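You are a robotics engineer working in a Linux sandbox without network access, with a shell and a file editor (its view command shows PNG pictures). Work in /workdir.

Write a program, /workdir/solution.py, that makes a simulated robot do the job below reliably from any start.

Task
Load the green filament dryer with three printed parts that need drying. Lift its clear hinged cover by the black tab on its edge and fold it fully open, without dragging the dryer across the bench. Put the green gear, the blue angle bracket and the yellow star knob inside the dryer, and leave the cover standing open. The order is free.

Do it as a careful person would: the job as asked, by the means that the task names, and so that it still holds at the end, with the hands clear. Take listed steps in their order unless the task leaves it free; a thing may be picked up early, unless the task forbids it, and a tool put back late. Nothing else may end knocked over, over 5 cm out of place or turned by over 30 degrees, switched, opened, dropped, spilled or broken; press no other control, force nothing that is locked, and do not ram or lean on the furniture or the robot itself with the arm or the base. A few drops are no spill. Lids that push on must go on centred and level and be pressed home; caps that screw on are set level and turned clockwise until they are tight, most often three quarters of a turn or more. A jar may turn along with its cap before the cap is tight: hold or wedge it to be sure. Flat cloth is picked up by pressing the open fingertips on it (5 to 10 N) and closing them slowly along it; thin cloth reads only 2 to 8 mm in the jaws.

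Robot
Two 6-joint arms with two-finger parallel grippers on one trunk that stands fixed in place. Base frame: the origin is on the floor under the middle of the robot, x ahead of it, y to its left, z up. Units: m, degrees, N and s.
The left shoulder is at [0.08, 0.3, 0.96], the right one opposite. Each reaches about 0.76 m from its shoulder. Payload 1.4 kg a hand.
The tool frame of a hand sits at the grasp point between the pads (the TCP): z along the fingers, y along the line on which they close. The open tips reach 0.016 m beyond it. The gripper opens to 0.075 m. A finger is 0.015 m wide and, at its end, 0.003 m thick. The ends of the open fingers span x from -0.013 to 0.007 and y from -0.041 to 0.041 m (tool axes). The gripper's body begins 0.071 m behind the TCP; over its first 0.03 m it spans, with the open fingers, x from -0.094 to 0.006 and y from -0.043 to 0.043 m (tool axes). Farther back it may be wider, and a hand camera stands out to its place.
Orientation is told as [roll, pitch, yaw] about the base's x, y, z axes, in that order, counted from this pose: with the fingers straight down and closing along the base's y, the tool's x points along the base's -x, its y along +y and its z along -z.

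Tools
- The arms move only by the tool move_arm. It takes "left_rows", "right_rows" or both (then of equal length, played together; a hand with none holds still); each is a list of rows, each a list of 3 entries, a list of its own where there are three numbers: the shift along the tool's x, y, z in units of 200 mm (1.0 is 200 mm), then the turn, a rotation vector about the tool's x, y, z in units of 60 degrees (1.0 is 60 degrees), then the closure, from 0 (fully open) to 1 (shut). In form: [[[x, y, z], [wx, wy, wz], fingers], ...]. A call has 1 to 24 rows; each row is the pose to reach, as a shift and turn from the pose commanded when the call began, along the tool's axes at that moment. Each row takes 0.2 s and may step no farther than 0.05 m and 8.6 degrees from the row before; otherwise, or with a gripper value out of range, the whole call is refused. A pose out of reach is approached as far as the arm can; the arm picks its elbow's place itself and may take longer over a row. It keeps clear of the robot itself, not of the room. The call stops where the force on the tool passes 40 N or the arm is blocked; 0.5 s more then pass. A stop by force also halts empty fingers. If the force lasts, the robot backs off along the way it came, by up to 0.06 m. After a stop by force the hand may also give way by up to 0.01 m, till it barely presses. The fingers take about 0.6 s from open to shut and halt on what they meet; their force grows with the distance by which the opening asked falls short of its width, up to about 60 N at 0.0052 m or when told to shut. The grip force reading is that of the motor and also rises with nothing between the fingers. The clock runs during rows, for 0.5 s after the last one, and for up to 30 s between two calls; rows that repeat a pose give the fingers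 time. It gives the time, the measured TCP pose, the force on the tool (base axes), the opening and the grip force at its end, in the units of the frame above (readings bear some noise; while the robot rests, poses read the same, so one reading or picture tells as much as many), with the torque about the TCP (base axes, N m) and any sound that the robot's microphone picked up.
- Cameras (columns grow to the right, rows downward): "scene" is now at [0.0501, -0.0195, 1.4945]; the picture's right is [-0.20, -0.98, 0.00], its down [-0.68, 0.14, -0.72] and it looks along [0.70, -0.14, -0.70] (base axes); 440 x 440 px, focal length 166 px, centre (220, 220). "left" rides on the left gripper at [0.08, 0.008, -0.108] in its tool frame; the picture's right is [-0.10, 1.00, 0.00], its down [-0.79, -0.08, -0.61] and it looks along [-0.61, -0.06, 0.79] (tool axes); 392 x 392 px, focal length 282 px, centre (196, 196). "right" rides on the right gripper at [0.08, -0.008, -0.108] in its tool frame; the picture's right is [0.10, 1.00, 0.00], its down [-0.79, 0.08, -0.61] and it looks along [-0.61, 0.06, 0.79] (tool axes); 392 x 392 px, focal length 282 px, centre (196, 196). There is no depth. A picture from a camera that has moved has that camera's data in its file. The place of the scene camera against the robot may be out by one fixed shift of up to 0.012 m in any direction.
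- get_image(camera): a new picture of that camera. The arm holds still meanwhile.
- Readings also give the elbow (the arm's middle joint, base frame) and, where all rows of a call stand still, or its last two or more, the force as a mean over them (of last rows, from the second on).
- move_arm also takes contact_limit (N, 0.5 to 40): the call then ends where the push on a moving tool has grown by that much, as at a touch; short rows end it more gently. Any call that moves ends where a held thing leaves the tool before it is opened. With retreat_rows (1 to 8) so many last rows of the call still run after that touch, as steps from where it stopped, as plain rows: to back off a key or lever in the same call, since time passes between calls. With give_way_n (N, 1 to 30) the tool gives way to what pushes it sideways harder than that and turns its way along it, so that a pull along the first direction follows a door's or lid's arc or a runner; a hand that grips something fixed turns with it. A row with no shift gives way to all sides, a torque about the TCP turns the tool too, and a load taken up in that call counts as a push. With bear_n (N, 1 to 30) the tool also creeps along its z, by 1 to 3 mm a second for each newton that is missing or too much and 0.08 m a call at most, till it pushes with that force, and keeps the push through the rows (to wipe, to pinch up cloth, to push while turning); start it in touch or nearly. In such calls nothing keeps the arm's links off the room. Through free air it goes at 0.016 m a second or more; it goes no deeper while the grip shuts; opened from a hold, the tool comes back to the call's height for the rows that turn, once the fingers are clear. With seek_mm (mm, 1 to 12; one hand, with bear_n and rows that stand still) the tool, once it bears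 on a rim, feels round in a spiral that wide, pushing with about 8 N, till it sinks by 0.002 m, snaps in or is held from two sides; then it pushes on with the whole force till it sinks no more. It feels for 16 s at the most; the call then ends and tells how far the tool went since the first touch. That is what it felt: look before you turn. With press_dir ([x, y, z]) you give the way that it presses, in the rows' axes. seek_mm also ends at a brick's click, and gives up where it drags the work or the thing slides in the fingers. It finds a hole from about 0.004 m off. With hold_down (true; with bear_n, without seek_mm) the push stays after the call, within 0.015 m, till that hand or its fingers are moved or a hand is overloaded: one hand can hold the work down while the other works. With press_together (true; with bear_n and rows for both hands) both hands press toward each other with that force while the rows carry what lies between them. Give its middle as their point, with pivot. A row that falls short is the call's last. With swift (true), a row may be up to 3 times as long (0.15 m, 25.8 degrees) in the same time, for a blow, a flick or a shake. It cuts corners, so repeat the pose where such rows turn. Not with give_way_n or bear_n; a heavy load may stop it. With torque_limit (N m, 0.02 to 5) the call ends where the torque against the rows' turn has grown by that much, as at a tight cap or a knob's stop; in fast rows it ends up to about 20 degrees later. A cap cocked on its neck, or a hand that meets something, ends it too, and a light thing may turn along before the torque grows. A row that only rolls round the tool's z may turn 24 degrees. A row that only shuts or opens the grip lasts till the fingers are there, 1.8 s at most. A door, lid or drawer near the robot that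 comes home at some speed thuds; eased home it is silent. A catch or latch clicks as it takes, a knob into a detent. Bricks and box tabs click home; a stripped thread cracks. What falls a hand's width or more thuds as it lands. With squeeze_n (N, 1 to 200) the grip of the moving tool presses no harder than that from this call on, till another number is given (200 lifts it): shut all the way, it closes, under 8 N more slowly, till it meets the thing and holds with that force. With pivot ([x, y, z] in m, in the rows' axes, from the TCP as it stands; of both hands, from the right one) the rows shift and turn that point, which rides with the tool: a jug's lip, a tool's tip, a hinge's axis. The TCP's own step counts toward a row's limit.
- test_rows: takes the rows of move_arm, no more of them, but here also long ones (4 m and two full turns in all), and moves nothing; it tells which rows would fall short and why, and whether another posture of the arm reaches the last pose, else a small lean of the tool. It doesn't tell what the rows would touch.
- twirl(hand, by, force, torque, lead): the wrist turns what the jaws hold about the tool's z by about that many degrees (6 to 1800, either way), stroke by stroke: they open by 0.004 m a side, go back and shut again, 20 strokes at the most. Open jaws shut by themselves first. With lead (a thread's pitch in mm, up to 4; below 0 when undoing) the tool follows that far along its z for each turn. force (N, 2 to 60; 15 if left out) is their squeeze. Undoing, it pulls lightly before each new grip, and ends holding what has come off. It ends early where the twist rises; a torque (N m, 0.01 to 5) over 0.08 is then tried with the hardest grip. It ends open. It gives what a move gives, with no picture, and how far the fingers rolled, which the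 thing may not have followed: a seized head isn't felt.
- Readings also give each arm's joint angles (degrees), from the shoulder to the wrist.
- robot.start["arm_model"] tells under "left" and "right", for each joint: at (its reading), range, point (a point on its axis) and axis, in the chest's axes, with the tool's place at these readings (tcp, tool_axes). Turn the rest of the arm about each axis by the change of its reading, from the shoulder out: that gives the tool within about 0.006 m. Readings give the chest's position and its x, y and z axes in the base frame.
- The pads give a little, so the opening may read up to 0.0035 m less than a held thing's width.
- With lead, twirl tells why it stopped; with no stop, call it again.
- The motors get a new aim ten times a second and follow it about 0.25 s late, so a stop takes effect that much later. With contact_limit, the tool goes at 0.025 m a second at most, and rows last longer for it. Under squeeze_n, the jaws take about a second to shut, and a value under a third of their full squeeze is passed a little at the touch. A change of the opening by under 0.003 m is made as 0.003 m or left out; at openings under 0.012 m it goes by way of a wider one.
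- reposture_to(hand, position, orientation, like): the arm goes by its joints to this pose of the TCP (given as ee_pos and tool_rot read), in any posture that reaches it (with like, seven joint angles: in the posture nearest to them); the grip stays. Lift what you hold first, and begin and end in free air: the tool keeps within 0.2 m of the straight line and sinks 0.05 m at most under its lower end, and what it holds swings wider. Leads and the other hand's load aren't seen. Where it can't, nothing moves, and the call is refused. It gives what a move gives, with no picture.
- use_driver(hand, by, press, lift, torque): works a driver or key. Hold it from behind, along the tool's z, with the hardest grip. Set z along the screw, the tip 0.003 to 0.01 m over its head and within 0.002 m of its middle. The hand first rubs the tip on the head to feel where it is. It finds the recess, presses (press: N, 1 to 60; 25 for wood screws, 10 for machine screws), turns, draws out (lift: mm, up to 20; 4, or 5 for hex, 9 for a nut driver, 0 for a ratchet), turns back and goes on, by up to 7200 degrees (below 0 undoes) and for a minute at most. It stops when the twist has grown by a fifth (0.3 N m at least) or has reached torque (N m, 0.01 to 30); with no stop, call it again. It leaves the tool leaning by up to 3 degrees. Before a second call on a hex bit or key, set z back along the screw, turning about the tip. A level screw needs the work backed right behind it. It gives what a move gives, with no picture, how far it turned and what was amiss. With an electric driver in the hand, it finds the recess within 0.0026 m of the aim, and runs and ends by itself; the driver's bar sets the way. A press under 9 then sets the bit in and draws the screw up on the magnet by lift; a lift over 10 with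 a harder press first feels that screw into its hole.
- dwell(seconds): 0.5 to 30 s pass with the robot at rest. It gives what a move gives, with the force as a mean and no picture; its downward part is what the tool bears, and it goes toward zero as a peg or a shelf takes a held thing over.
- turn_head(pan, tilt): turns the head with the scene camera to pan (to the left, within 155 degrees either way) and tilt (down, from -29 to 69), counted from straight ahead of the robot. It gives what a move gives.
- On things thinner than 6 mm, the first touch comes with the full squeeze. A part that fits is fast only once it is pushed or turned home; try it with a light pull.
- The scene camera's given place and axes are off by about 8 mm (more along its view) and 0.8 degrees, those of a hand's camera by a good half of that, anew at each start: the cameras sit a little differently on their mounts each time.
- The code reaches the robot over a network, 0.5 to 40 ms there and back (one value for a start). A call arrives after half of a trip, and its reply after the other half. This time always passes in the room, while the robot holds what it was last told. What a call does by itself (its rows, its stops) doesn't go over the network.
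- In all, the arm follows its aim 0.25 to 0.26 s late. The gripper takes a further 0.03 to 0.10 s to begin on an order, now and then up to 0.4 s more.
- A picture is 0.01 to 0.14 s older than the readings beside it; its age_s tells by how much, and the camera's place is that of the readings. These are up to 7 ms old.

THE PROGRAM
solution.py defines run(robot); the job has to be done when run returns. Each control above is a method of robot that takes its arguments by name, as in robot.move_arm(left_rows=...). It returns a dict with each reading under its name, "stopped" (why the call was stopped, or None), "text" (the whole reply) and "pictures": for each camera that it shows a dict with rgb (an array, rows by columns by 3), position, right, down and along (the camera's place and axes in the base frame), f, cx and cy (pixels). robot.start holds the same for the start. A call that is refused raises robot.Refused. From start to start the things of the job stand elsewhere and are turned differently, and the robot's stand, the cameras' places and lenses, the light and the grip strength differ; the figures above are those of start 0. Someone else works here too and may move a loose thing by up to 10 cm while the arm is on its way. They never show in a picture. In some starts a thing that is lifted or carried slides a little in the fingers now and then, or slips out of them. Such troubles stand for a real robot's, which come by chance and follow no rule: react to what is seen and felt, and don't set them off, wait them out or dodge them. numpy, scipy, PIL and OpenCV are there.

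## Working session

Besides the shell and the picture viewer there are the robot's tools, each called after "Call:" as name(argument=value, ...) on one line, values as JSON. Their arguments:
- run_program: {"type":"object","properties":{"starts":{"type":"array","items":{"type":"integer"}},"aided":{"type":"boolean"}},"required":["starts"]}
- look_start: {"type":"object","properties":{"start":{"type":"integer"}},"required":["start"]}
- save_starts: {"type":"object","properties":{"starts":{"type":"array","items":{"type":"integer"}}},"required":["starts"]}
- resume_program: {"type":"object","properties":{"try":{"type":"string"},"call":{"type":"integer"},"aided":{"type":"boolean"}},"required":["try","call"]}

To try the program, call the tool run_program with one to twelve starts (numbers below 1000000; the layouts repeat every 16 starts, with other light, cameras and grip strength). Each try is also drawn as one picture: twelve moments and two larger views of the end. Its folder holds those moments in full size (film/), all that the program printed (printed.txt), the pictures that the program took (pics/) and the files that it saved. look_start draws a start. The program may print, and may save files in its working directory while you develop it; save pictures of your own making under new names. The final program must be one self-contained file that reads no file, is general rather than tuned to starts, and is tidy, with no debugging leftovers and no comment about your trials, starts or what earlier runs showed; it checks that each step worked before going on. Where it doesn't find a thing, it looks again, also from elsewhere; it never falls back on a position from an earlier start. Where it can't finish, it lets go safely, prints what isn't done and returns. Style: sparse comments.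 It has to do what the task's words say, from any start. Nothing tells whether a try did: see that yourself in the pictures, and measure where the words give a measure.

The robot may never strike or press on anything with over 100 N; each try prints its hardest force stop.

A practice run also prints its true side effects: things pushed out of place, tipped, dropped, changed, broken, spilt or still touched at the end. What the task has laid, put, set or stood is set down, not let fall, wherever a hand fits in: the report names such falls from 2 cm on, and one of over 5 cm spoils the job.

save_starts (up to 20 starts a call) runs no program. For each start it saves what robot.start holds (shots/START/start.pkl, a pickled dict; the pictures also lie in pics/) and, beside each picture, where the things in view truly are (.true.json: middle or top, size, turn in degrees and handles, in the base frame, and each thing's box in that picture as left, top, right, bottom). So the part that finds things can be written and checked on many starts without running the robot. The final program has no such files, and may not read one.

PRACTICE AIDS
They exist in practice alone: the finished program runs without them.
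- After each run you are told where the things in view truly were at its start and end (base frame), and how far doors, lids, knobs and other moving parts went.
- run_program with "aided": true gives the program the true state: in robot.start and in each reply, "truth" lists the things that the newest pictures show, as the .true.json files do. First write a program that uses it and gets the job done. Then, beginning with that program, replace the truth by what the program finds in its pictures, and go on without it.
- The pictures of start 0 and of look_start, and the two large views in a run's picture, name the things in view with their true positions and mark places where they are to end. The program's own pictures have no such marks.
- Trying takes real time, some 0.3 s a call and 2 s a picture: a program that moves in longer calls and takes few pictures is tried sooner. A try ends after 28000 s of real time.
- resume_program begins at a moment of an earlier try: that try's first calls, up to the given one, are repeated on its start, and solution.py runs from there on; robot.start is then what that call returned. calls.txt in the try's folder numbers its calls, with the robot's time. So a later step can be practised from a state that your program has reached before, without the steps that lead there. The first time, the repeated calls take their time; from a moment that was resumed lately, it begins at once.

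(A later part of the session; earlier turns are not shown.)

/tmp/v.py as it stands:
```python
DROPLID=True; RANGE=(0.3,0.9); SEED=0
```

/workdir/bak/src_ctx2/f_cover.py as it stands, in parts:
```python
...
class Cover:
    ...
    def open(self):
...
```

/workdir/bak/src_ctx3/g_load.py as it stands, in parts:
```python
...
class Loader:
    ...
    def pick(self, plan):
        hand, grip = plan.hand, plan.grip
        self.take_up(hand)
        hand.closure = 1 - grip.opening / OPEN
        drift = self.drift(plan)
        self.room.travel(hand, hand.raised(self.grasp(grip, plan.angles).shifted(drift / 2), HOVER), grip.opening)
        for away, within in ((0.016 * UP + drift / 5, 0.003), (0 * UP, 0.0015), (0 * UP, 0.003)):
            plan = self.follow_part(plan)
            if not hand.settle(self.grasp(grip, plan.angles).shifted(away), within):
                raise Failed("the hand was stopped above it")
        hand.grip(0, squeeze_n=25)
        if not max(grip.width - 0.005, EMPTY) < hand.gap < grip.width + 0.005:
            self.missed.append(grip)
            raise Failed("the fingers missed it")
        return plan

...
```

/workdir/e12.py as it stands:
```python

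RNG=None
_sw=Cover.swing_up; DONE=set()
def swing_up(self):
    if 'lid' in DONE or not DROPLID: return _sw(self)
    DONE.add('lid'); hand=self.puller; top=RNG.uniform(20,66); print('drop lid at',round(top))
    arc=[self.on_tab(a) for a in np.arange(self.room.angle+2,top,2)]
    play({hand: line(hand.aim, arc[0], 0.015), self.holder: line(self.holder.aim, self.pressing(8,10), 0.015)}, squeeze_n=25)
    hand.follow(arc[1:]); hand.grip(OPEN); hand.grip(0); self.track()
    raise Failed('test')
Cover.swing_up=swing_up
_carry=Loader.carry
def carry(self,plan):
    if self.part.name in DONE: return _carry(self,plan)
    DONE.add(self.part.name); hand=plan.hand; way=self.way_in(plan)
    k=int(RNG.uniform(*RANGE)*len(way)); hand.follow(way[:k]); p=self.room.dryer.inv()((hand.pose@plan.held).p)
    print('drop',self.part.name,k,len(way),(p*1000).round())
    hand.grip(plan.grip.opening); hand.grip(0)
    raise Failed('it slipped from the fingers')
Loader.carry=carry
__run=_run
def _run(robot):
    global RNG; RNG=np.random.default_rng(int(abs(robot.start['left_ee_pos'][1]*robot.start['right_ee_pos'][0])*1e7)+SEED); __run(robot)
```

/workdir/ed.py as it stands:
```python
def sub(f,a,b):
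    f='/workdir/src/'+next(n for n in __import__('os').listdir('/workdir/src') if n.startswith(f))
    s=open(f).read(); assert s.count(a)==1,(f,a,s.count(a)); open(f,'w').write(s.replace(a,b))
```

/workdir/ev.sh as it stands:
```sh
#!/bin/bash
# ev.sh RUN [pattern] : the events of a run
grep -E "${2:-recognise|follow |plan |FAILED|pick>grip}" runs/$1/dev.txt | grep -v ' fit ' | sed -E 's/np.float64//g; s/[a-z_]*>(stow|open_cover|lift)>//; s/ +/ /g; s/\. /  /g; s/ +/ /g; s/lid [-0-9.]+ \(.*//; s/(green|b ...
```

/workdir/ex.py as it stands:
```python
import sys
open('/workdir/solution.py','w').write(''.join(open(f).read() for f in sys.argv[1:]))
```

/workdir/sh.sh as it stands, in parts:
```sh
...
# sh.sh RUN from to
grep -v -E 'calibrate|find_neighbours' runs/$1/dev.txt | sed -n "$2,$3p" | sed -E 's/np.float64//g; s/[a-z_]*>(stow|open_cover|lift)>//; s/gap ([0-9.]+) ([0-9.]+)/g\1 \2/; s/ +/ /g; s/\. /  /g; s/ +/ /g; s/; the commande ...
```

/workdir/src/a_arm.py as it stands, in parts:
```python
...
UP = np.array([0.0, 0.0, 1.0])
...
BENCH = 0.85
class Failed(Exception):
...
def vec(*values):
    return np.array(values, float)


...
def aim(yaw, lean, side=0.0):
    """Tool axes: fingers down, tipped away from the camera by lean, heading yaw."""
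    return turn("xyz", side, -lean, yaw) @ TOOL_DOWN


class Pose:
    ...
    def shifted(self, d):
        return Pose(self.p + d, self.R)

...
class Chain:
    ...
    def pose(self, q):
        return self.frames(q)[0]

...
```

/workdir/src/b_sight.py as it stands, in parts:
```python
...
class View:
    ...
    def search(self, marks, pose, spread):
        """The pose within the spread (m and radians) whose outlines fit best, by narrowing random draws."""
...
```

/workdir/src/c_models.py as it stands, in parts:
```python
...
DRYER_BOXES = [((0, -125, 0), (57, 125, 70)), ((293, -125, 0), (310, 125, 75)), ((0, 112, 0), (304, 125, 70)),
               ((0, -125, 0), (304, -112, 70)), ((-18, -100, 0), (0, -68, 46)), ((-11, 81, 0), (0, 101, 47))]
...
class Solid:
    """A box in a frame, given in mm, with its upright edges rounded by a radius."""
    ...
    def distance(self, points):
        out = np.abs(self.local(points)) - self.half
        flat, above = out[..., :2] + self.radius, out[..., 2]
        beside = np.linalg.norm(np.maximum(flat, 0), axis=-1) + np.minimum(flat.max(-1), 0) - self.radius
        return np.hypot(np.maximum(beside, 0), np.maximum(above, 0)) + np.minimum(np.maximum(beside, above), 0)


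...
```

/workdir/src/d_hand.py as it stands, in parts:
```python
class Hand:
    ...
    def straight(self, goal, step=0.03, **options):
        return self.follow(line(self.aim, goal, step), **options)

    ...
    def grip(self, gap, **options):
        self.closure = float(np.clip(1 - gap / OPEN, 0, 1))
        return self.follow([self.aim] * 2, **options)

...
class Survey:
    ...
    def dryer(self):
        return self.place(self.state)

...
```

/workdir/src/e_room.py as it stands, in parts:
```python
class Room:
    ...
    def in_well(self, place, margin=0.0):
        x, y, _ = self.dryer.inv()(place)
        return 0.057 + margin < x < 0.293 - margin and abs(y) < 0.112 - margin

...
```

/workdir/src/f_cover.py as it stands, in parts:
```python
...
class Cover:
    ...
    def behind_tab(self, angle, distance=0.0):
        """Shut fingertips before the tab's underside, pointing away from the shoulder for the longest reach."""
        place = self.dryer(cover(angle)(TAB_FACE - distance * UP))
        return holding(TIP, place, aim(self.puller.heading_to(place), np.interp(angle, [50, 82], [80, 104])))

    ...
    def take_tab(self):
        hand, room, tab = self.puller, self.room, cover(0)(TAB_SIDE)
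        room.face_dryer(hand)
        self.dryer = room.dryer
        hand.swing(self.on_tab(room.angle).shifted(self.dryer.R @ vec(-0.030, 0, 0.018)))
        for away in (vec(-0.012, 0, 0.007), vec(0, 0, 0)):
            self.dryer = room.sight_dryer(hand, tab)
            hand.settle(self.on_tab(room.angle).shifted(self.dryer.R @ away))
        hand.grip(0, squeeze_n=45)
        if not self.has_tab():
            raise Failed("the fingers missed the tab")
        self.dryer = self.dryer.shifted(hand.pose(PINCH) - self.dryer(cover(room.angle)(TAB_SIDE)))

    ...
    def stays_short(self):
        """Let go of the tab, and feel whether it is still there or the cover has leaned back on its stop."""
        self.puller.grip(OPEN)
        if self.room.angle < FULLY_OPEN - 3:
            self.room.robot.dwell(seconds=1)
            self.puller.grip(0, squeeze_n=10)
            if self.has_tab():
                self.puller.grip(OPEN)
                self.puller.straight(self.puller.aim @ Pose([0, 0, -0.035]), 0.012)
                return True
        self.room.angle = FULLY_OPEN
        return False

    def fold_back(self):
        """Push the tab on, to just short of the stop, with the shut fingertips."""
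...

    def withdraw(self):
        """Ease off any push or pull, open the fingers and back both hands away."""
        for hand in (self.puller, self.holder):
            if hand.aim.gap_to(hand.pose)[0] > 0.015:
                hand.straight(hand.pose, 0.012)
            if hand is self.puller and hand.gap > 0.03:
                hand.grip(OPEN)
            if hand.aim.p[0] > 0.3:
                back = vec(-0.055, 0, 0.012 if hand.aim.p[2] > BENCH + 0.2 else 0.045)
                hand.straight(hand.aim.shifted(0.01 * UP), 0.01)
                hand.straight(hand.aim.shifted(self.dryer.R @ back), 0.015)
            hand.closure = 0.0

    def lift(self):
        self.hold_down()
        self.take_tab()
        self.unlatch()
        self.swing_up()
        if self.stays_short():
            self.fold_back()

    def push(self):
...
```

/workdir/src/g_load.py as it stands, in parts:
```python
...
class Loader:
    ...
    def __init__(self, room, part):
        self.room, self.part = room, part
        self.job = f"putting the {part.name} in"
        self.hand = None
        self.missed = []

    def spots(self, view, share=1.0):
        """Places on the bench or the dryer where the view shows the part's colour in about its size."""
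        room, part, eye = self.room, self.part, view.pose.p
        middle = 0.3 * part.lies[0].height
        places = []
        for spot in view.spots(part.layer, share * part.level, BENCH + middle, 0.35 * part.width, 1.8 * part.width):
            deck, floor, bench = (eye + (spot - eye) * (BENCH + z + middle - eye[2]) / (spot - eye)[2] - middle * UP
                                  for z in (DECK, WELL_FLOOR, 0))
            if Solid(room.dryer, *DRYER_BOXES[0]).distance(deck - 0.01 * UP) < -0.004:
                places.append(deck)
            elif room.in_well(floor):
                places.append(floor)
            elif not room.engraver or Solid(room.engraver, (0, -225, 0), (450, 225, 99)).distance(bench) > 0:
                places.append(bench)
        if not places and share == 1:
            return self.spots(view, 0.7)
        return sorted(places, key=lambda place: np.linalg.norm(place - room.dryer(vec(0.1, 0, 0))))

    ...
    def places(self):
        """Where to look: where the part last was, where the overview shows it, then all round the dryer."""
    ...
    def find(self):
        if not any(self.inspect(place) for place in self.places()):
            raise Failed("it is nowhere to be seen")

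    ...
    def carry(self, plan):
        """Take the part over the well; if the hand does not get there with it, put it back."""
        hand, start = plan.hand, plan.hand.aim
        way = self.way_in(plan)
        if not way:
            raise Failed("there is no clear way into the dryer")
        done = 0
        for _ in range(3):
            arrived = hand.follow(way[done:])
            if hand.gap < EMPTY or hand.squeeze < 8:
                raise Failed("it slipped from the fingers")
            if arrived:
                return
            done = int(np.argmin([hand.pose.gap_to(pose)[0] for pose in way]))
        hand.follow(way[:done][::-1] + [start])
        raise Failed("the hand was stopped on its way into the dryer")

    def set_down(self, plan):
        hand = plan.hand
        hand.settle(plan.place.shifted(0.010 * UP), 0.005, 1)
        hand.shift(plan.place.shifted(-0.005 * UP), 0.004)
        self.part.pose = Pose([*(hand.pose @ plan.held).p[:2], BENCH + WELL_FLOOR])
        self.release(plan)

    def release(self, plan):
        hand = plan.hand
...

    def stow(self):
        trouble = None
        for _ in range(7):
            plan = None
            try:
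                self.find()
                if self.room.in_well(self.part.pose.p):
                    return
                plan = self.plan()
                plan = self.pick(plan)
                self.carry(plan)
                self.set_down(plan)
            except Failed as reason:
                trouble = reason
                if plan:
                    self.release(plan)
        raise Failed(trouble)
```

Call:
run_program(starts=[4,7,10,3], aided=true)

```text
start 4: the program ran to its end; ended at 339 s after 203 calls; force stops 0; side effects: none; picture: runs/024_start4/film.png
truly, at the start (base frame, m): filament dryer lid middle [0.52, -0.05, 0.955], turned to -0.0 degrees (shut 0.0, open 98.0); plastic gear middle [0.38, -0.25, 0.858], turned -172.0 degrees; filament dryer well top [0.525, -0.05, 0.88], turned -90.0 degrees; plastic bracket middle [0.332, 0.12, 0.868], turned -2.0 degrees; yellow knob middle [0.542, 0.178, 0.867], turned -144.0 degrees; filament dryer middle [0.503, -0.05, 0.885], turned -90.0 degrees; plywood blank middle [0.354, -0.36, 0.853], turned -91.0 degrees; laser engraver switch middle [0.428, -0.28, 0.905], turned to -7.0 degrees (shut -7.0, open 7.0); filament spool middle [0.419, 0.355, 0.882], turned 157.0 degrees; filament dryer heat dial middle [0.341, -0.134, 0.878], turned to 0.0 degrees (shut 0.0, open 120.0); plywood blank middle [0.354, -0.472, 0.853], turned -87.0 degrees; filament dryer switch middle [0.344, 0.04, 0.882], turned to -7.0 degrees (shut -7.0, open 7.0); plywood blank middle [0.354, -0.584, 0.853], turned -93.0 degrees; filament printer bed middle [0.629, 0.53, 0.928], slid to 0.0 (shut -0.085, open 0.015); filament dryer plug middle [0.77, -0.05, 0.871], turned -90.0 degrees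; laser engraver lid middle [0.657, -0.46, 0.987], turned to 0.0 degrees (shut 0.0, open 88.0)
truly, at the end (base frame, m): filament dryer lid middle [0.709, -0.05, 1.051], turned to 98.0 degrees (shut 0.0, open 98.0); plastic gear middle [0.468, -0.112, 0.888], turned -175.0 degrees; filament dryer well top [0.525, -0.05, 0.88], turned -90.0 degrees; plastic bracket middle [0.469, 0.009, 0.898], turned -59.0 degrees; yellow knob middle [0.463, -0.05, 0.897], turned -180.0 degrees; filament dryer middle [0.503, -0.05, 0.885], turned -90.0 degrees; plywood blank middle [0.354, -0.472, 0.853], turned -87.0 degrees; plywood blank middle [0.354, -0.584, 0.853], turned -93.0 degrees; laser engraver start key middle [0.431, -0.52, 0.905], slid to -0.0 (shut 0.0, open 0.002); laser engraver stop key middle [0.431, -0.57, 0.905], slid to -0.0 (shut 0.0, open 0.002); plywood blank middle [0.354, -0.36, 0.853], turned -91.0 degrees; filament spool middle [0.419, 0.355, 0.882], turned 157.0 degrees; laser engraver switch middle [0.428, -0.28, 0.905], turned to -7.0 degrees (shut -7.0, open 7.0); filament printer switch middle [0.523, 0.665, 0.874], turned to -7.0 degrees (shut -7.0, open 7.0); filament dryer heat dial middle [0.341, -0.134, 0.878], turned to 0.0 degrees (shut 0.0, open 120.0); filament printer bed middle [0.629, 0.53, 0.928], slid to 0.0 (shut -0.085, open 0.015)
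truly, parts that move: filament dryer lid turns from 0 (shut) to 98 (open) degrees: -0 at the start, -0 to 98 on the way, 98 at the end; laser engraver switch turns from -7 (shut) to 7 (open) degrees: -7 at the start, -7 to -7 on the way, -7 at the end; filament dryer heat dial turns from 0 (shut) to 120 (open) degrees: 0 at the start, 0 to 0 on the way, 0 at the end; filament dryer switch turns from -7 (shut) to 7 (open) degrees: -7 at the start, -7 to -7 on the way, -7 at the end; filament printer bed slides from -85 (shut) to 15 (open) mm: 0 at the start, 0 to 0 on the way, 0 at the end; laser engraver lid turns from 0 (shut) to 88 (open) degrees: 0 at the start, 0 to 0 on the way, 0 at the end; filament printer print head slides from -90 (shut) to 90 (open) mm: 0 at the start, 0 to 0 on the way, 0 at the end; filament printer switch turns from -7 (shut) to 7 (open) degrees: -7 at the start, -7 to -7 on the way, -7 at the end
drop lid at 34
F: test
drop green gear 7 22 [   9. -187.   46.]
F: it slipped from the fingers
drop blue angle bracket 13 24 [ 18. 132. 110.]
F: it slipped from the fingers
drop yellow star knob 8 23 [185. 237.  73.]
F: it slipped from the fingers
calls 203 pics 46 clock 339.3

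start 7: the program ran to its end; ended at 402 s after 223 calls; force stops 0; side effects: angle print was dropped, not set down; plastic gear was let fall 5 cm into its place; plastic bracket was let fall 8 cm into its place; picture: runs/024_start7/film.png
truly, at the start (base frame, m): filament dryer lid middle [0.581, -0.004, 0.955], turned to -0.0 degrees (shut 0.0, open 98.0); plastic gear middle [0.45, -0.223, 0.858], turned 92.0 degrees; filament dryer well top [0.586, -0.005, 0.88], turned -97.0 degrees; yellow knob middle [0.607, 0.217, 0.867], turned 154.0 degrees; filament dryer middle [0.564, -0.002, 0.885], turned -97.0 degrees; plywood blank middle [0.404, -0.31, 0.853], turned -91.0 degrees; plywood blank middle [0.404, -0.422, 0.853], turned -87.0 degrees; laser engraver switch middle [0.478, -0.23, 0.905], turned to -7.0 degrees (shut -7.0, open 7.0); filament spool middle [0.469, 0.405, 0.882], turned 157.0 degrees; filament dryer switch middle [0.417, 0.106, 0.882], turned to -7.0 degrees (shut -7.0, open 7.0); filament dryer heat dial middle [0.393, -0.066, 0.878], turned to 0.0 degrees (shut 0.0, open 120.0); plywood blank middle [0.404, -0.534, 0.853], turned -93.0 degrees; filament printer stop key middle [0.576, 0.452, 0.88], slid to -0.0 (shut 0.0, open 0.002); laser engraver lid middle [0.707, -0.41, 0.987], turned to 0.0 degrees (shut 0.0, open 88.0)
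truly, at the end (base frame, m): filament dryer lid middle [0.769, -0.027, 1.051], turned to 98.0 degrees (shut 0.0, open 98.0); plastic gear middle [0.516, -0.047, 0.888], turned 77.0 degrees; filament dryer well top [0.588, 0.0, 0.88], turned -99.0 degrees; plastic bracket middle [0.508, 0.096, 0.882], turned -97.0 degrees; yellow knob middle [0.593, 0.057, 0.897], turned 140.0 degrees; filament dryer middle [0.566, 0.003, 0.885], turned -99.0 degrees; plywood blank middle [0.404, -0.534, 0.853], turned -93.0 degrees; plywood blank middle [0.404, -0.422, 0.853], turned -87.0 degrees; laser engraver stop key middle [0.481, -0.52, 0.905], slid to -0.0 (shut 0.0, open 0.002); laser engraver start key middle [0.481, -0.47, 0.905], slid to -0.0 (shut 0.0, open 0.002); filament spool middle [0.469, 0.405, 0.882], turned 157.0 degrees; plywood blank middle [0.404, -0.31, 0.853], turned -91.0 degrees; laser engraver switch middle [0.478, -0.23, 0.905], turned to -7.0 degrees (shut -7.0, open 7.0); filament printer stop key middle [0.576, 0.452, 0.88], slid to -0.0 (shut 0.0, open 0.002)
truly, parts that move: filament dryer lid turns from 0 (shut) to 98 (open) degrees: -0 at the start, -0 to 98 on the way, 98 at the end; laser engraver switch turns from -7 (shut) to 7 (open) degrees: -7 at the start, -7 to -7 on the way, -7 at the end; filament dryer switch turns from -7 (shut) to 7 (open) degrees: -7 at the start, -7 to -7 on the way, -7 at the end; filament dryer heat dial turns from 0 (shut) to 120 (open) degrees: 0 at the start, 0 to 0 on the way, 0 at the end; filament printer stop key slides from 0 (shut) to 2 (open) mm: -0 at the start, -0 to -0 on the way, -0 at the end; laser engraver lid turns from 0 (shut) to 88 (open) degrees: 0 at the start, 0 to 0 on the way,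 0 at the end; laser engraver start key slides from 0 (shut) to 2 (open) mm: -0 at the start, -0 to -0 on the way, -0 at the end; laser engraver stop key slides from 0 (shut) to 2 (open) mm: -0 at the start, -0 to -0 on the way, -0 at the end
drop lid at 37
F: test
F: it was moved
drop green gear 18 21 [104. -50.  79.]
F: it slipped from the fingers
drop blue angle bracket 14 22 [ 72. 128.  98.]
F: it slipped from the fingers
F: it is nowhere to be seen
drop yellow star knob 10 21 [161. 227.  93.]
F: it slipped from the fingers
calls 223 pics 61 clock 401.6

start 10: the program ran to its end; ended at 354 s after 204 calls; force stops 0; side effects: none; picture: runs/024_start10/film.png
truly, at the start (base frame, m): filament dryer lid middle [0.57, 0.0, 0.955], turned to -0.0 degrees (shut 0.0, open 98.0); plastic gear middle [0.42, -0.18, 0.858], turned -28.0 degrees; filament dryer well top [0.575, 0.0, 0.88], turned -90.0 degrees; plastic bracket middle [0.354, 0.086, 0.868], turned -37.0 degrees; yellow knob middle [0.517, 0.213, 0.867], turned -119.0 degrees; filament dryer middle [0.553, 0.0, 0.885], turned -90.0 degrees; plywood blank middle [0.404, -0.31, 0.853], turned -91.0 degrees; plywood blank middle [0.404, -0.422, 0.853], turned -87.0 degrees; laser engraver switch middle [0.478, -0.23, 0.905], turned to -7.0 degrees (shut -7.0, open 7.0); filament spool middle [0.469, 0.405, 0.882], turned 157.0 degrees; filament dryer switch middle [0.394, 0.09, 0.882], turned to -7.0 degrees (shut -7.0, open 7.0); filament dryer heat dial middle [0.391, -0.084, 0.878], turned to 0.0 degrees (shut 0.0, open 120.0); plywood blank middle [0.404, -0.534, 0.853], turned -93.0 degrees; laser engraver lid middle [0.707, -0.41, 0.987], turned to 0.0 degrees (shut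 0.0, open 88.0)
truly, at the end (base frame, m): filament dryer lid middle [0.758, 0.0, 1.051], turned to 98.0 degrees (shut 0.0, open 98.0); plastic gear middle [0.518, -0.065, 0.888], turned -31.0 degrees; filament dryer well top [0.575, 0.0, 0.88], turned -90.0 degrees; plastic bracket middle [0.515, 0.063, 0.898], turned -50.0 degrees; yellow knob middle [0.517, -0.001, 0.897], turned -172.0 degrees; filament dryer middle [0.552, 0.0, 0.885], turned -90.0 degrees; plywood blank middle [0.404, -0.534, 0.853], turned -93.0 degrees; plywood blank middle [0.404, -0.422, 0.853], turned -87.0 degrees; laser engraver stop key middle [0.481, -0.52, 0.905], slid to -0.0 (shut 0.0, open 0.002); laser engraver start key middle [0.481, -0.47, 0.905], slid to -0.0 (shut 0.0, open 0.002); filament spool middle [0.469, 0.405, 0.882], turned 157.0 degrees; plywood blank middle [0.404, -0.31, 0.853], turned -91.0 degrees; laser engraver switch middle [0.478, -0.23, 0.905], turned to -7.0 degrees (shut -7.0, open 7.0)
truly, parts that move: filament dryer lid turns from 0 (shut) to 98 (open) degrees: -0 at the start, -0 to 98 on the way, 98 at the end; laser engraver switch turns from -7 (shut) to 7 (open) degrees: -7 at the start, -7 to -7 on the way, -7 at the end; filament dryer switch turns from -7 (shut) to 7 (open) degrees: -7 at the start, -7 to -7 on the way, -7 at the end; filament dryer heat dial turns from 0 (shut) to 120 (open) degrees: 0 at the start, 0 to 0 on the way, 0 at the end; laser engraver lid turns from 0 (shut) to 88 (open) degrees: 0 at the start, 0 to 0 on the way, 0 at the end; laser engraver start key slides from 0 (shut) to 2 (open) mm: -0 at the start, -0 to -0 on the way, -0 at the end; laser engraver stop key slides from 0 (shut) to 2 (open) mm: -0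 at the start, -0 to -0 on the way, -0 at the end; filament printer bed slides from -85 (shut) to 15 (open) mm: 0 at the start, 0 to 0 on the way, 0 at the end
drop lid at 47
F: test
F: it was moved
drop green gear 7 25 [ -15. -180.   62.]
F: it slipped from the fingers
drop blue angle bracket 15 24 [ 15.  48. 121.]
F: it slipped from the fingers
drop yellow star knob 9 23 [112. 219.  86.]
F: it slipped from the fingers
calls 204 pics 51 clock 353.6

start 3: the program ran to its end; ended at 299 s after 171 calls; force stops 0; side effects: gear print was dropped, not set down; plastic gear was let fall 6 cm into its place; picture: runs/024_start3/film.png
truly, at the start (base frame, m): filament dryer lid middle [0.57, -0.05, 0.955], turned to -0.0 degrees (shut 0.0, open 98.0); plastic gear middle [0.431, -0.27, 0.858], turned 26.0 degrees; filament dryer well top [0.575, -0.05, 0.88], turned -90.0 degrees; plastic bracket middle [0.443, 0.12, 0.868], turned -137.0 degrees; yellow knob middle [0.565, 0.122, 0.867], turned -138.0 degrees; filament dryer middle [0.553, -0.05, 0.885], turned -90.0 degrees; plywood blank middle [0.404, -0.36, 0.853], turned -91.0 degrees; filament spool middle [0.469, 0.355, 0.882], turned 157.0 degrees; filament dryer heat dial middle [0.391, -0.134, 0.878], turned to 0.0 degrees (shut 0.0, open 120.0); plywood blank middle [0.404, -0.472, 0.853], turned -87.0 degrees; filament dryer switch middle [0.394, 0.04, 0.882], turned to -7.0 degrees (shut -7.0, open 7.0); plywood blank middle [0.404, -0.584, 0.853], turned -93.0 degrees; filament printer bed middle [0.679, 0.53, 0.928], slid to 0.0 (shut -0.085, open 0.015); laser engraver lid middle [0.707, -0.46, 0.987], turned to 0.0 degrees (shut 0.0, open 88.0)
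truly, at the end (base frame, m): filament dryer lid middle [0.758, -0.05, 1.051], turned to 98.0 degrees (shut 0.0, open 98.0); plastic gear middle [0.517, -0.118, 0.888], turned 19.0 degrees; filament dryer well top [0.575, -0.05, 0.88], turned -90.0 degrees; plastic bracket middle [0.517, 0.011, 0.898], turned 147.0 degrees; yellow knob middle [0.512, -0.051, 0.897], turned -155.0 degrees; filament dryer middle [0.553, -0.05, 0.885], turned -90.0 degrees; plywood blank middle [0.404, -0.472, 0.853], turned -87.0 degrees; plywood blank middle [0.404, -0.584, 0.853], turned -93.0 degrees; laser engraver start key middle [0.481, -0.52, 0.905], slid to -0.0 (shut 0.0, open 0.002); laser engraver stop key middle [0.481, -0.57, 0.905], slid to -0.0 (shut 0.0, open 0.002); plywood blank middle [0.404, -0.36, 0.853], turned -91.0 degrees; filament spool middle [0.469, 0.355, 0.882], turned 157.0 degrees; laser engraver switch middle [0.478, -0.28, 0.905], turned to -7.0 degrees (shut -7.0, open 7.0)
truly, parts that move: filament dryer lid turns from 0 (shut) to 98 (open) degrees: -0 at the start, -0 to 98 on the way, 98 at the end; filament dryer heat dial turns from 0 (shut) to 120 (open) degrees: 0 at the start, 0 to 0 on the way, 0 at the end; filament dryer switch turns from -7 (shut) to 7 (open) degrees: -7 at the start, -7 to -7 on the way, -7 at the end; filament printer bed slides from -85 (shut) to 15 (open) mm: 0 at the start, 0 to 0 on the way, 0 at the end; laser engraver lid turns from 0 (shut) to 88 (open) degrees: 0 at the start, 0 to 0 on the way, 0 at the end; laser engraver switch turns from -7 (shut) to 7 (open) degrees: -7 at the start, -7 to -7 on the way, -7 at the end; filament printer start key slides from 0 (shut) to 2 (open) mm: -0 at the start,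 -0 to -0 on the way, -0 at the end; laser engraver start key slides from 0 (shut) to 2 (open) mm: -0 at the start, -0 to -0 on the way, -0 at the end
drop lid at 42
F: test
drop green gear 21 25 [112. -64. 100.]
F: it slipped from the fingers
drop blue angle bracket 11 21 [ 36. 194.  88.]
F: it slipped from the fingers
drop yellow star knob 10 22 [162. 179. 102.]
F: it slipped from the fingers
calls 171 pics 42 clock 299.2
```

```bash
cd /workdir; grep -E "unlatch|swing_up|lift>hold_down " runs/024_start7/dev.txt | sed -E 's/np.float64//g; s/[a-z_]*>(stow|open_cover|lift)>//; s/gap ([0-9.]+) ([0-9.]+)/g\1 \2/; s/ +/ /g; s/\. /  /g; s/ +/ /g; s/, 0.885\]/]/; s/.*(unlatch|swing_up|hold_down)/\1/' | cut -c1-150 | tail -42; ./ev.sh 024_start7 "recognise|plan |FAILED" | sed -n 7,26p | cut -c1-170
```

```text
hold_down [0.45 0.115 0.936] e [13 -8 26.] F [0 0 5.] g0.0 40.1 lid -0.0 ([0.564, -0.002], -97.0, 0)
unlatch [0.438 0.013 0.94 ] e [ -6 -8 -29.] F [-1 -5 -7.] g0.0556 42.8 lid 0.1 ([0.564, -0.002], -97.0, 0)
unlatch [0.453 0.115 0.935] e [ 20 -11 33.] F [-3 1 5.] g0.0 39.9 lid 0.1 ([0.564, -0.002], -97.0, 0)
unlatch [0.438 0.013 0.94 ] e [ -7 -10 -36.] F [ 1 -4 -8.] g0.0556 42.7 lid 0.1 ([0.564, -0.002], -97.0, 0)
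unlatch [0.455 0.116 0.935] e [ 26 -13 40.] F [ 0 -1 8.] g0.0 40.3 lid 0.1 ([0.564, -0.002], -97.0, 0)
unlatch [0.438 0.013 0.94 ] e [ -7 -11 -44.] F [ 1 -3 -10.] g0.0556 42.3 lid 0.1 ([0.564, -0.002], -97.0, 0)
unlatch [0.456 0.115 0.934] e [ 31 -17 47.] F [-0 0 10.] g0.0 39.9 lid 0.1 ([0.564, -0.002], -97.0, 0)
unlatch [0.438 0.013 0.941] e [ -7 -13 -52.] F [ -1 -5 -14.] g0.0556 42.9 lid 0.1 ([0.564, -0.002], -97.0, 0)
unlatch [0.456 0.116 0.934] e [ 34 -20 54.] F [-1 2 11.] g0.0 39.8 lid 0.1 ([0.564, -0.002], -97.0, 0)
unlatch [0.438 0.013 0.942] e [ -7 -14 -59.] F [ 6 0 -11.] g0.0556 42.3 lid 0.1 ([0.564, -0.002], -97.0, 0)
unlatch [0.456 0.115 0.934] e [ 38 -24 60.] F [-2 1 13.] g0.0 40.2 lid 0.1 ([0.564, -0.002], -97.0, 0)
unlatch [0.438 0.013 0.942] e [ -7 -16 -67.] F [ 8 2 -12.] g0.0556 42.5 lid 0.2 ([0.564, -0.002], -97.0, 0)
unlatch [0.456 0.114 0.933] e [ 43 -29 67.] F [-3 1 14.] g0.0 39.3 lid 0.2 ([0.564, -0.002], -97.0, 0)
unlatch [0.438 0.013 0.943] e [ -7 -17 -75.] F [ 7 3 -15.] g0.0556 42.2 lid 0.2 ([0.564, -0.002], -97.0, 0)
unlatch [0.456 0.113 0.933] e [ 47 -32 73.] F [-5 1 16.] g0.0 40.2 lid 0.2 ([0.564, -0.002], -97.0, 0)
unlatch [0.438 0.014 0.944] e [ -7 -18 -82.] F [ 6 0 -15.] g0.0556 42.5 lid 0.5 ([0.564, -0.002], -97.0, 0)
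unlatch [0.455 0.113 0.932] e [ 51 -37 78.] F [-4 1 17.] g0.0 40.1 lid 0.5 ([0.564, -0.002], -97.0, 0)
unlatch [0.447 0.012 1.003] e [ 3 -20 -32.] F [ 7 3 -5.] g0.056 43.8 lid 13.1 ([0.564, -0.002], -97.0, 0)
unlatch [0.462 0.115 0.931] e [ 63 -37 84.] F [-3 0 16.] g0.0 39.5 lid 13.1 ([0.564, -0.002], -97.0, 0)
swing_up [0.455 0.01 1.022] e [ 2 0 10.] F [-3 -4 -1.] g0.056 26.3 lid 17.8 ([0.564, -0.002], -97.0, 0)
swing_up [0.455 0.116 0.933] e [ 34 -15 47.] F [1 1 6.] g0.0 40.2 lid 17.8 ([0.564, -0.002], -97.0, 0)
swing_up [0.488 0.002 1.081] e [-10 -2 -12.] F [-4 -2 1.] g0.056 26.4 lid 31.8 ([0.564, -0.002], -97.0, 0)
swing_up>grip [0.495 0.006 1.089] e [-3 2 -4.] F [-1 1 1.] g0.0752 0.0 lid 2.5 ([0.564, -0.002], -97.0, 0)
swing_up>grip [0.498 0.004 1.093] e [-0 -0 -0.] F [-1 -0 -0.] g0.0 31.6 lid 2.5 ([0.564, -0.002], -97.0, 0)
swing_up test
hold_down [0.451 0.116 0.935] e [14 -9 27.] F [-2 0 5.] g0.0 14.1 lid 2.5 ([0.564, -0.002], -97.0, 0)
unlatch [0.441 0.012 0.958] e [ -6 -9 -25.] F [ 1 -1 -5.] g0.0556 41.9 lid 3.5 ([0.564, -0.002], -97.0, 0)
unlatch [0.454 0.116 0.935] e [ 21 -12 34.] F [-0 -0 7.] g0.0 14.5 lid 3.5 ([0.564, -0.002], -97.0, 0)
unlatch [0.441 0.012 0.962] e [ -6 -11 -30.] F [ 2 -2 -5.] g0.0556 42.2 lid 4.3 ([0.564, -0.002], -97.0, 0)
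unlatch [0.454 0.116 0.934] e [ 25 -15 41.] F [-4 0 6.] g0.0 14.6 lid 4.3 ([0.564, -0.002], -97.0, 0)
unlatch [0.442 0.012 0.969] e [ -6 -12 -31.] F [ 2 0 -5.] g0.0556 42.1 lid 5.7 ([0.564, -0.002], -97.0, 0)
unlatch [0.457 0.117 0.934] e [ 31 -18 48.] F [-3 1 8.] g0.0 14.7 lid 5.7 ([0.564, -0.002], -97.0, 0)
swing_up [0.444 0.01 0.974] e [-1 0 -4.] F [-2 -4 -4.] g0.056 26.5 lid 7.2 ([0.564, -0.002], -97.0, 0)
swing_up [0.454 0.117 0.933] e [ 34 -16 48.] F [ 4 -0 7.] g0.0 14.5 lid 7.2 ([0.564, -0.002], -97.0, 0)
swing_up [ 0.689 -0.026 1.198] e [-4 -6 6.] F [-9 -6 -1.] g0.056 26.5 lid 81.7 ([0.564, -0.002], -97.0, 0)
swing_up [ 0.691 -0.028 1.2 ] e [-2 -3 1.] F [4 3 2.] g0.056 27.3 lid 81.8 ([0.564, -0.002], -97.0, 0)
 plan gear right grip 0.016 [0 0 0.012] [66 25 0.] place [ 0.11 -0.068 0.055] 0.9s
!! FAILED _run>carry it slipped from the fingers
 recognise 25 gear False [((0.46), 0, 0)] [ 0.4562 -0.1005 0.92 ] ([0.516, -0.047, 0.888], 77.0, 0)
 recognise 26 gear True [((0.96), 0, -5)] [ 0.5229 -0.0448 0.88 ] ([0.516, -0.047, 0.888], 77.0, 0)
 recognise 27 bracket True [((0.93), 0, 96), ((0.93), 0, 95), ((0.92), 0, 98), ((0.92), 0, 98)] [0.4357 0.1882 0.8497] ([0.433, 0.187, 0.868], -171.0, 0)
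 plan bracket left grip 0.004 [-0.016 0 0.021] [ 6 25 -12.] place [0.102 0.05 0.061] 2.1s
!! FAILED _run>carry it slipped from the fingers
 recognise 31 bracket False [((0.42), 2, 26), ((0.39), 0, 80), ((0.32), 0, 74), ((0.31), 2, 163)] [0.4499 0.1216 0.9196] ([0.508, 0.096, 0.882], -97.0, 135)
 recognise 32 bracket False [((0.55), 0, -103), ((0.55), 0, -101), ((0.53), 0, -11), ((0.52), 0, -10)] [0.4982 0.108 0.9205] ([0.508, 0.096, 0.882], -97.0, 135)
 recognise 34 bracket False [((0.58), 0, -99), ((0.56), 0, -9), ((0.56), 0, -8), ((0.56), 0, -8)] [0.4989 0.1027 0.9204] ([0.508, 0.096, 0.882], -97.0, 135)
 recognise 35 bracket False [((0.6), 0, -101), ((0.59), 0, -12), ((0.59), 0, -11), ((0.59), 0, -11)] [0.5005 0.1079 0.9203] ([0.508, 0.096, 0.882], -97.0, 135)
 recognise 36 bracket True [((0.98), 2, 172), ((0.97), 2, -6), ((0.97), 2, 173), ((0.97), 0, -6)] [0.5127 0.0952 0.8796] ([0.508, 0.096, 0.882], -97.0, 135)
 recognise 37 bracket False [((0.58), 0, -99), ((0.55), 0, -9), ((0.55), 0, -9), ((0.55), 0, -8)] [0.4995 0.1043 0.9204] ([0.508, 0.096, 0.882], -97.0, 135)
 recognise 38 bracket False [] ([0.508, 0.096, 0.882], -97.0, 135)
 recognise 39 bracket False [] ([0.508, 0.096, 0.882], -97.0, 135)
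 recognise 40 bracket False [] ([0.508, 0.096, 0.882], -97.0, 135)
 recognise 41 bracket False [((0.62), 1, -89), ((0.42), 2, 119), ((0.37), 0, -99), ((0.33), 1, -43)] [0.4644 0.0974 0.9198] ([0.508, 0.096, 0.882], -97.0, 135)
 recognise 42 bracket False [((0.57), 0, -100), ((0.54), 0, -9), ((0.54), 0, -9), ((0.52), 0, 47)] [0.4996 0.1014 0.9204] ([0.508, 0.096, 0.882], -97.0, 135)
 recognise 43 bracket False [] ([0.508, 0.096, 0.882], -97.0, 135)
 recognise 44 bracket False [] ([0.508, 0.096, 0.882], -97.0, 135)
```

```bash
cd /workdir; cat > dm.py <<'EOF'
import re,sys,glob
for d in sorted(sum([glob.glob(f'runs/{a}*') for a in sys.argv[1:]],[])):
    last=None; prev=''
    for l in open(d+'/dev.txt'):
        m=re.search(r'\(\[(\S+), (\S+), \S+\], (\S+), (\S+)\)\s*$',l)
        if m and ' lid ' in l:
            if last and m.groups()!=last: print(d[5:],re.sub(r' +',' ',l)[:175].strip(),'<-',last[:3])
            last=m.groups()
EOF
python3 dm.py 018 019 021 022 024 | sed 's/\. / /g' | cut -c1-230
```

```text
019_start13 36 l 55.6 load_parts>open_cover>lift>swing_up [0.708 0.092 1.194] e [-5 1 5.] F [-8 4 -2.] gap 0.056 23.2 lid 94.7 ([0.519, 0.055, 0.885], -80.0, 0) <- ('0.519', '0.055', '-79.0')
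022_start4 35 r 51.9 _run>open_cover>lift>swing_up [ 0.451 -0.054 1.113] e [0 0 0.] F [-0 0 -2.] gap 0.0161 0.1 stopped in row 17 (right hand): the held thing left the tool; the comm <- ('0.503', '-0.05', '-90.0')
024_start10 38 l 51.4 _run>load_dryer>open_cover>lift>unlatch [0.444 0.001 1.003] e [ -3 17 -24.] F [ 5 -2 -1.] gap 0.0561 42.2 lid 13.6 ([0.552, 0.0, 0.885], -90.0, 0) <- ('0.553', '0.0', '-90.0')
024_start3 27 r 41.7 _run>load_dryer>open_cover>lift>take_tab>grip [ 0.416 -0.046 0.94 ] e [-3 -2 1.] F [-3 -2 0.] gap 0.056 45.6 lid -0.0 ([0.552, -0.05, 0.885], -90.0, 0) <- ('0.553', '-0.05', '-90.0')
024_start3 71 r 122.6 n>load_dryer>open_cover>lift>swing_up>swing_up [ 0.718 -0.043 1.194] e [-3 -0 2.] F [-9 -3 -4.] gap 0.056 23.2 lid 92.2 ([0.553, -0.05, 0.885], -90.0, 0) <- ('0.552', '-0.05', '-90.0')
024_start4 40 r 56.7 _run>load_dryer>open_cover>lift>swing_up [ 0.416 -0.058 1.07 ] e [-10 -3 -13.] F [-3 2 1.] gap 0.056 26.9 lid 28.6 ([0.502, -0.05, 0.885], -90.0, 0) <- ('0.503', '-0.05', '-90.0')
024_start4 41 r 57.8 _run>load_dryer>open_cover>lift>swing_up>grip [ 0.424 -0.054 1.079] e [-2 0 -4.] F [-0 -0 -0.] gap 0.0749 0.1 lid 2.5 ([0.503, -0.05, 0.885], -90.0, 0) <- ('0.502', '-0.05', '-90.0')
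024_start7 87 r 142.0 d_dryer>open_cover>lift>fold_back>settle>shift [ 0.67 -0.031 1.191] e [ -1 -11 5.] F [ 0 -8 4.] gap 0.0396 42.9 lid 78.4 ([0.564, -0.001, 0.885], -97.0, 0) <- ('0.564', '-0.002', '-97.0')
024_start7 88 r 142.8 d_dryer>open_cover>lift>fold_back>settle>shift [ 0.671 -0.03 1.191] e [ 0 -16 8.] F [-11 -15 1.] gap 0.0396 43.7 lid 78.5 ([0.565, 0.001, 0.885], -98.0, 0) <- ('0.564', '-0.001', '-97.0')
024_start7 89 r 143.9 d_dryer>open_cover>lift>fold_back>settle>shift [ 0.671 -0.03 1.194] e [ 2 -20 14.] F [ 3 -8 8.] gap 0.0392 42.6 lid 78.7 ([0.566, 0.003, 0.885], -99.0, 0) <- ('0.565', '0.001', '-98.0')
```

```bash
cd /workdir; grep -E "stays_short|fold_back|withdraw|cover_angle" runs/024_start7/dev.txt | sed -E 's/np.float64//g; s/[a-z_]*>(stow|open_cover|lift)>//; s/gap ([0-9.]+) ([0-9.]+)/g\1 \2/; s/ +/ /g; s/\. /  /g; s/ +/ /g; s/, 0.885\]/]/; s/[_a-z]*>(load_dryer>)?(open_cover>)?lift>//' | cut -c1-160 | sed -n 14,36p;  grep -E "fold_back|lift>push|>push" runs/022_start[78]/dev.txt | sed -E 's/np.float64//g; s/[a-z_]*>(stow|open_cover|lift)>//; s/gap ([0-9.]+) ([0-9.]+)/g\1 \2/; s/ +/ /g; s/\. /  /g; s/ +/ /g; s/, 0.885\]/]/' | cut -c24-180
```

```text
79 r 130.3 stays_short>grip [ 0.69 -0.028 1.199] e [-3 -2 1.] F [-1 -0 -1.] g0.0748 0.2 lid 81.8 ([0.564, -0.002], -97.0, 0)
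81 r 134.1 stays_short>grip [ 0.691 -0.028 1.199] e [-2 -2 1.] F [0 0 0.] g0.056 10.5 lid 81.8 ([0.564, -0.002], -97.0, 0)
82 r 135.3 stays_short>grip [ 0.691 -0.028 1.199] e [-2 -2 1.] F [-2 -1 -0.] g0.0752 0.1 lid 81.8 ([0.564, -0.002], -97.0, 0)
83 r 136.4 stays_short [ 0.661 -0.022 1.188] e [ 2 0 -1.] F [11 7 4.] g0.0752 0.7 lid 75.9 ([0.564, -0.002], -97.0, 0)
84 r 137.8 fold_back>grip [ 0.661 -0.022 1.187] e [ 1 -0 -1.] F [6 3 1.] g0.056 41.8 lid 75.8 ([0.564, -0.002], -97.0, 0)
85 r 140.2 fold_back [ 0.653 -0.03 1.188] e [0 0 0.] F [ 1 -5 -1.] g0.0396 39.5 stopped in row 5 (right hand): the held thing left the tool; the commanded pose 
86 r 141.2 lift>fold_back>settle>shift [ 0.667 -0.031 1.19 ] e [-2 -6 2.] F [ -9 -10 -3.] g0.0396 42.8 lid 77.6 ([0.564, -0.002], -97.0, 0)
87 r 142.0 lift>fold_back>settle>shift [ 0.67 -0.031 1.191] e [ -1 -11 5.] F [ 0 -8 4.] g0.0396 42.9 lid 78.4 ([0.564, -0.001], -97.0, 0)
88 r 142.8 lift>fold_back>settle>shift [ 0.671 -0.03 1.191] e [ 0 -16 8.] F [-11 -15 1.] g0.0396 43.7 lid 78.5 ([0.565, 0.001], -98.0, 0)
89 r 143.9 lift>fold_back>settle>shift [ 0.671 -0.03 1.194] e [ 2 -20 14.] F [ 3 -8 8.] g0.0392 42.6 lid 78.7 ([0.566, 0.003], -99.0, 0)
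90 r 147.5 fold_back [ 0.734 -0.043 1.197] e [-7 -9 8.] F [-11 -9 2.] g0.0368 36.8 lid 92.3 ([0.566, 0.003], -99.0, 0)
91 r 148.7 _run>withdraw>grip [ 0.736 -0.035 1.194] e [-4 -2 5.] F [-6 -3 -1.] g0.0752 0.1 lid 98.0 ([0.566, 0.003], -99.0, 0)
92 r 149.7 _run>withdraw [ 0.74 -0.04 1.2 ] e [-0 -7 1.] F [3 1 1.] g0.0752 0.1 lid 98.0 ([0.566, 0.003], -99.0, 0)
93 r 151.2 _run>withdraw [ 0.689 -0.024 1.201] e [ 3 3 -10.] F [4 2 0.] g0.0752 0.1 lid 98.0 ([0.566, 0.003], -99.0, 0)
94 l 152.1 _run>withdraw [0.452 0.117 0.936] e [ -6 3 -13.] F [ 0 0 -2.] g0.0 13.8 lid 98.0 ([0.566, 0.003], -99.0, 0)
95 l 153.7 _run>withdraw [0.405 0.123 0.992] e [ 2 1 -2.] F [4 0 0.] g0.0 13.7 lid 98.0 ([0.566, 0.003], -99.0, 0)
 fit 78 _run>cover_angle dark share 1.00 at [ 0.7275 -0.0242 0.9215] moved [ 5.2 -2 1.5] [0 0 0.]
 fit 323 _run>cover_angle dark share 1.00 at [ 0.7271 -0.0247 0.9214] moved [ 4.9 -2.5 1.4] [0 0 0.]
:54 r 92.1 push>travel [ 0.595 -0.017 1.17 ] e [-2 -1 -2.] F [-4 -2 -0.] g0.0748 0.0 lid 78.9 ([0.564, -0.002], -97.0, 0)
:55 r 94.9 push>fold_back>grip [ 0.596 -0.017 1.17 ] e [-2 -1 -2.] F [-2 -2 -1.] g0.0 17.0 lid 78.9 ([0.564, -0.002], -97.0, 0)
:56 r 95.8 push>fold_back [ 0.622 -0.018 1.184] e [-4 0 4.] F [-5 -2 -1.] g0.0 17.2 lid 78.9 ([0.564, -0.002], -97.0, 0)
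:57 r 96.8 push>fold_back>settle>shift [ 0.645 -0.021 1.183] e [-4 -0 4.] F [-2 -1 1.] g0.0 17.0 lid 78.9 ([0.564, -0.002], -97.0, 0)
:58 r 101.2 push>fold_back [ 0.737 -0.03 1.195] e [-3 1 7.] F [-8 -3 -2.] g0.0 16.9 lid 98.0 ([0.564, -0.002], -97.0, 0)
:50 l 87.6 push>travel [0.577 0.018 1.168] e [-3 3 -3.] F [-4 3 -1.] g0.0751 0.1 lid 78.5 ([0.553, 0.0], -90.0, 0)
:51 l 90.3 push>fold_back>grip [0.577 0.017 1.17 ] e [-3 2 -1.] F [-3 2 -1.] g0.0 31.3 lid 78.5 ([0.553, 0.0], -90.0, 0)
:52 l 91.3 push>fold_back [0.605 0.015 1.181] e [-5 -0 3.] F [-7 4 -4.] g0.0 31.4 lid 78.5 ([0.553, 0.0], -90.0, 0)
:53 l 92.4 push>fold_back>settle>shift [0.629 0.015 1.184] e [-5 -0 4.] F [-6 3 -3.] g0.0 31.2 lid 78.5 ([0.553, 0.0], -90.0, 0)
:54 l 97.2 push>fold_back [0.729 0.013 1.195] e [-5 -2 8.] F [-14 6 -5.] g0.0 30.8 lid 98.0 ([0.553, 0.0], -90.0, 0)
```

```bash
cd /workdir; cat > /tmp/e.py <<'EOF'
from ed import sub
sub('f','''                self.puller.straight(self.puller.aim @ Pose([0, 0, -0.035]), 0.012)
''','')
sub('f','''        hand.grip(0, squeeze_n=45)
        hand.straight(self.behind_tab(angle, 0.03), 0.015)
''','''        hand.grip(0, squeeze_n=25)
        if hand.gap > 0.01:
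            raise Failed("the cover came along with the fingers")
        hand.straight(self.behind_tab(angle, 0.03), 0.015)
''')
sub('f','''    def withdraw(self):''','''    def back_off(self, hand):
        """Upward first, so that the fingers do not drag what they overhang."""
        back = vec(-0.055, 0, 0.012 if hand.aim.p[2] > BENCH + 0.2 else 0.045)
        hand.straight(hand.aim.shifted(0.012 * UP), 0.01)
        hand.straight(hand.aim.shifted(self.dryer.R @ back), 0.015)

    def withdraw(self):''')
sub('f','''                back = vec(-0.055, 0, 0.012 if hand.aim.p[2] > BENCH + 0.2 else 0.045)
                hand.straight(hand.aim.shifted(0.01 * UP), 0.01)
                hand.straight(hand.aim.shifted(self.dryer.R @ back), 0.015)
''','''                self.back_off(hand)
''')
sub('f','''        if self.stays_short():
            self.fold_back()''','''        if self.stays_short():
            self.back_off(self.puller)
            self.fold_back()''')
sub('g','''                places.append(deck)
            elif room.in_well(floor):
                places.append(floor)
            elif not room.engraver''','''                places.append(deck)
            if room.in_well(floor):
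                places.append(floor)
            elif not room.engraver''')
sub('g','''        self.missed = []
''','''        self.missed = []
        self.fallen = False
''')
sub('g','''                raise Failed("it slipped from the fingers")
''','''                self.fallen = True
                raise Failed("it slipped from the fingers")
''')
sub('g','''        self.release(plan)

    def release''','''        self.fallen = False
        self.release(plan)

    def release''')
sub('g','''    def stow(self):
        trouble = None
        for _ in range(7):
            plan = None
            try:
                self.find()
                if self.room.in_well(self.part.pose.p):
                    return
''','''    def stow(self):
        """Carry on until the part is seen in the well; one that fell in there is taken up and set down properly."""
        trouble, retakes = None, 0
        for _ in range(8):
            plan = None
            try:
                self.find()
                if self.room.in_well(self.part.pose.p):
                    retakes += 1
                    if not self.fallen or retakes > 3:
                        return
''')
EOF
python3 /tmp/e.py; sed -n 24,44p src/g_load.py
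```

```text
        self.room, self.part = room, part
        self.job = f"putting the {part.name} in"
        self.hand = None
        self.missed = []
        self.fallen = False

    def spots(self, view, share=1.0):
        """Places on the bench or the dryer where the view shows the part's colour in about its size."""
        room, part, eye = self.room, self.part, view.pose.p
        middle = 0.3 * part.lies[0].height
        places = []
        for spot in view.spots(part.layer, share * part.level, BENCH + middle, 0.35 * part.width, 1.8 * part.width):
            deck, floor, bench = (eye + (spot - eye) * (BENCH + z + middle - eye[2]) / (spot - eye)[2] - middle * UP
                                  for z in (DECK, WELL_FLOOR, 0))
            if Solid(room.dryer, *DRYER_BOXES[0]).distance(deck - 0.01 * UP) < -0.004:
                places.append(deck)
            if room.in_well(floor):
                places.append(floor)
            elif not room.engraver or Solid(room.engraver, (0, -225, 0), (450, 225, 99)).distance(bench) > 0:
                places.append(bench)
        if not places and share == 1:
```

```bash
cd /workdir; cat > /tmp/e.py <<'EOF'
from ed import sub
sub('g','''            if Solid(room.dryer, *DRYER_BOXES[0]).distance(deck - 0.01 * UP) < -0.004:
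                places.append(deck)
            if room.in_well(floor):
                places.append(floor)
            elif not room.engraver or Solid(room.engraver, (0, -225, 0), (450, 225, 99)).distance(bench) > 0:
                places.append(bench)
''','''            on_deck = Solid(room.dryer, *DRYER_BOXES[0]).distance(deck - 0.01 * UP) < -0.004
            on_engraver = room.engraver and Solid(room.engraver, (0, -225, 0), (450, 225, 99)).distance(bench) <= 0
            if on_deck:
                places.append(deck)
            if room.in_well(floor):
                places.append(floor)
            elif not on_deck and not on_engraver:
                places.append(bench)
''')
EOF
python3 /tmp/e.py; sed -i 's/^    hand.grip(plan.grip.opening); hand.grip(0)$/    hand.grip(plan.grip.opening); hand.grip(0); self.fallen=True/' e12.py
echo "DROPLID=False; RANGE=(0.62,0.85); SEED=1" > /tmp/v.py; python3 ex.py src/*.py dev.py /tmp/v.py e12.py
```

```text
(no output)
```

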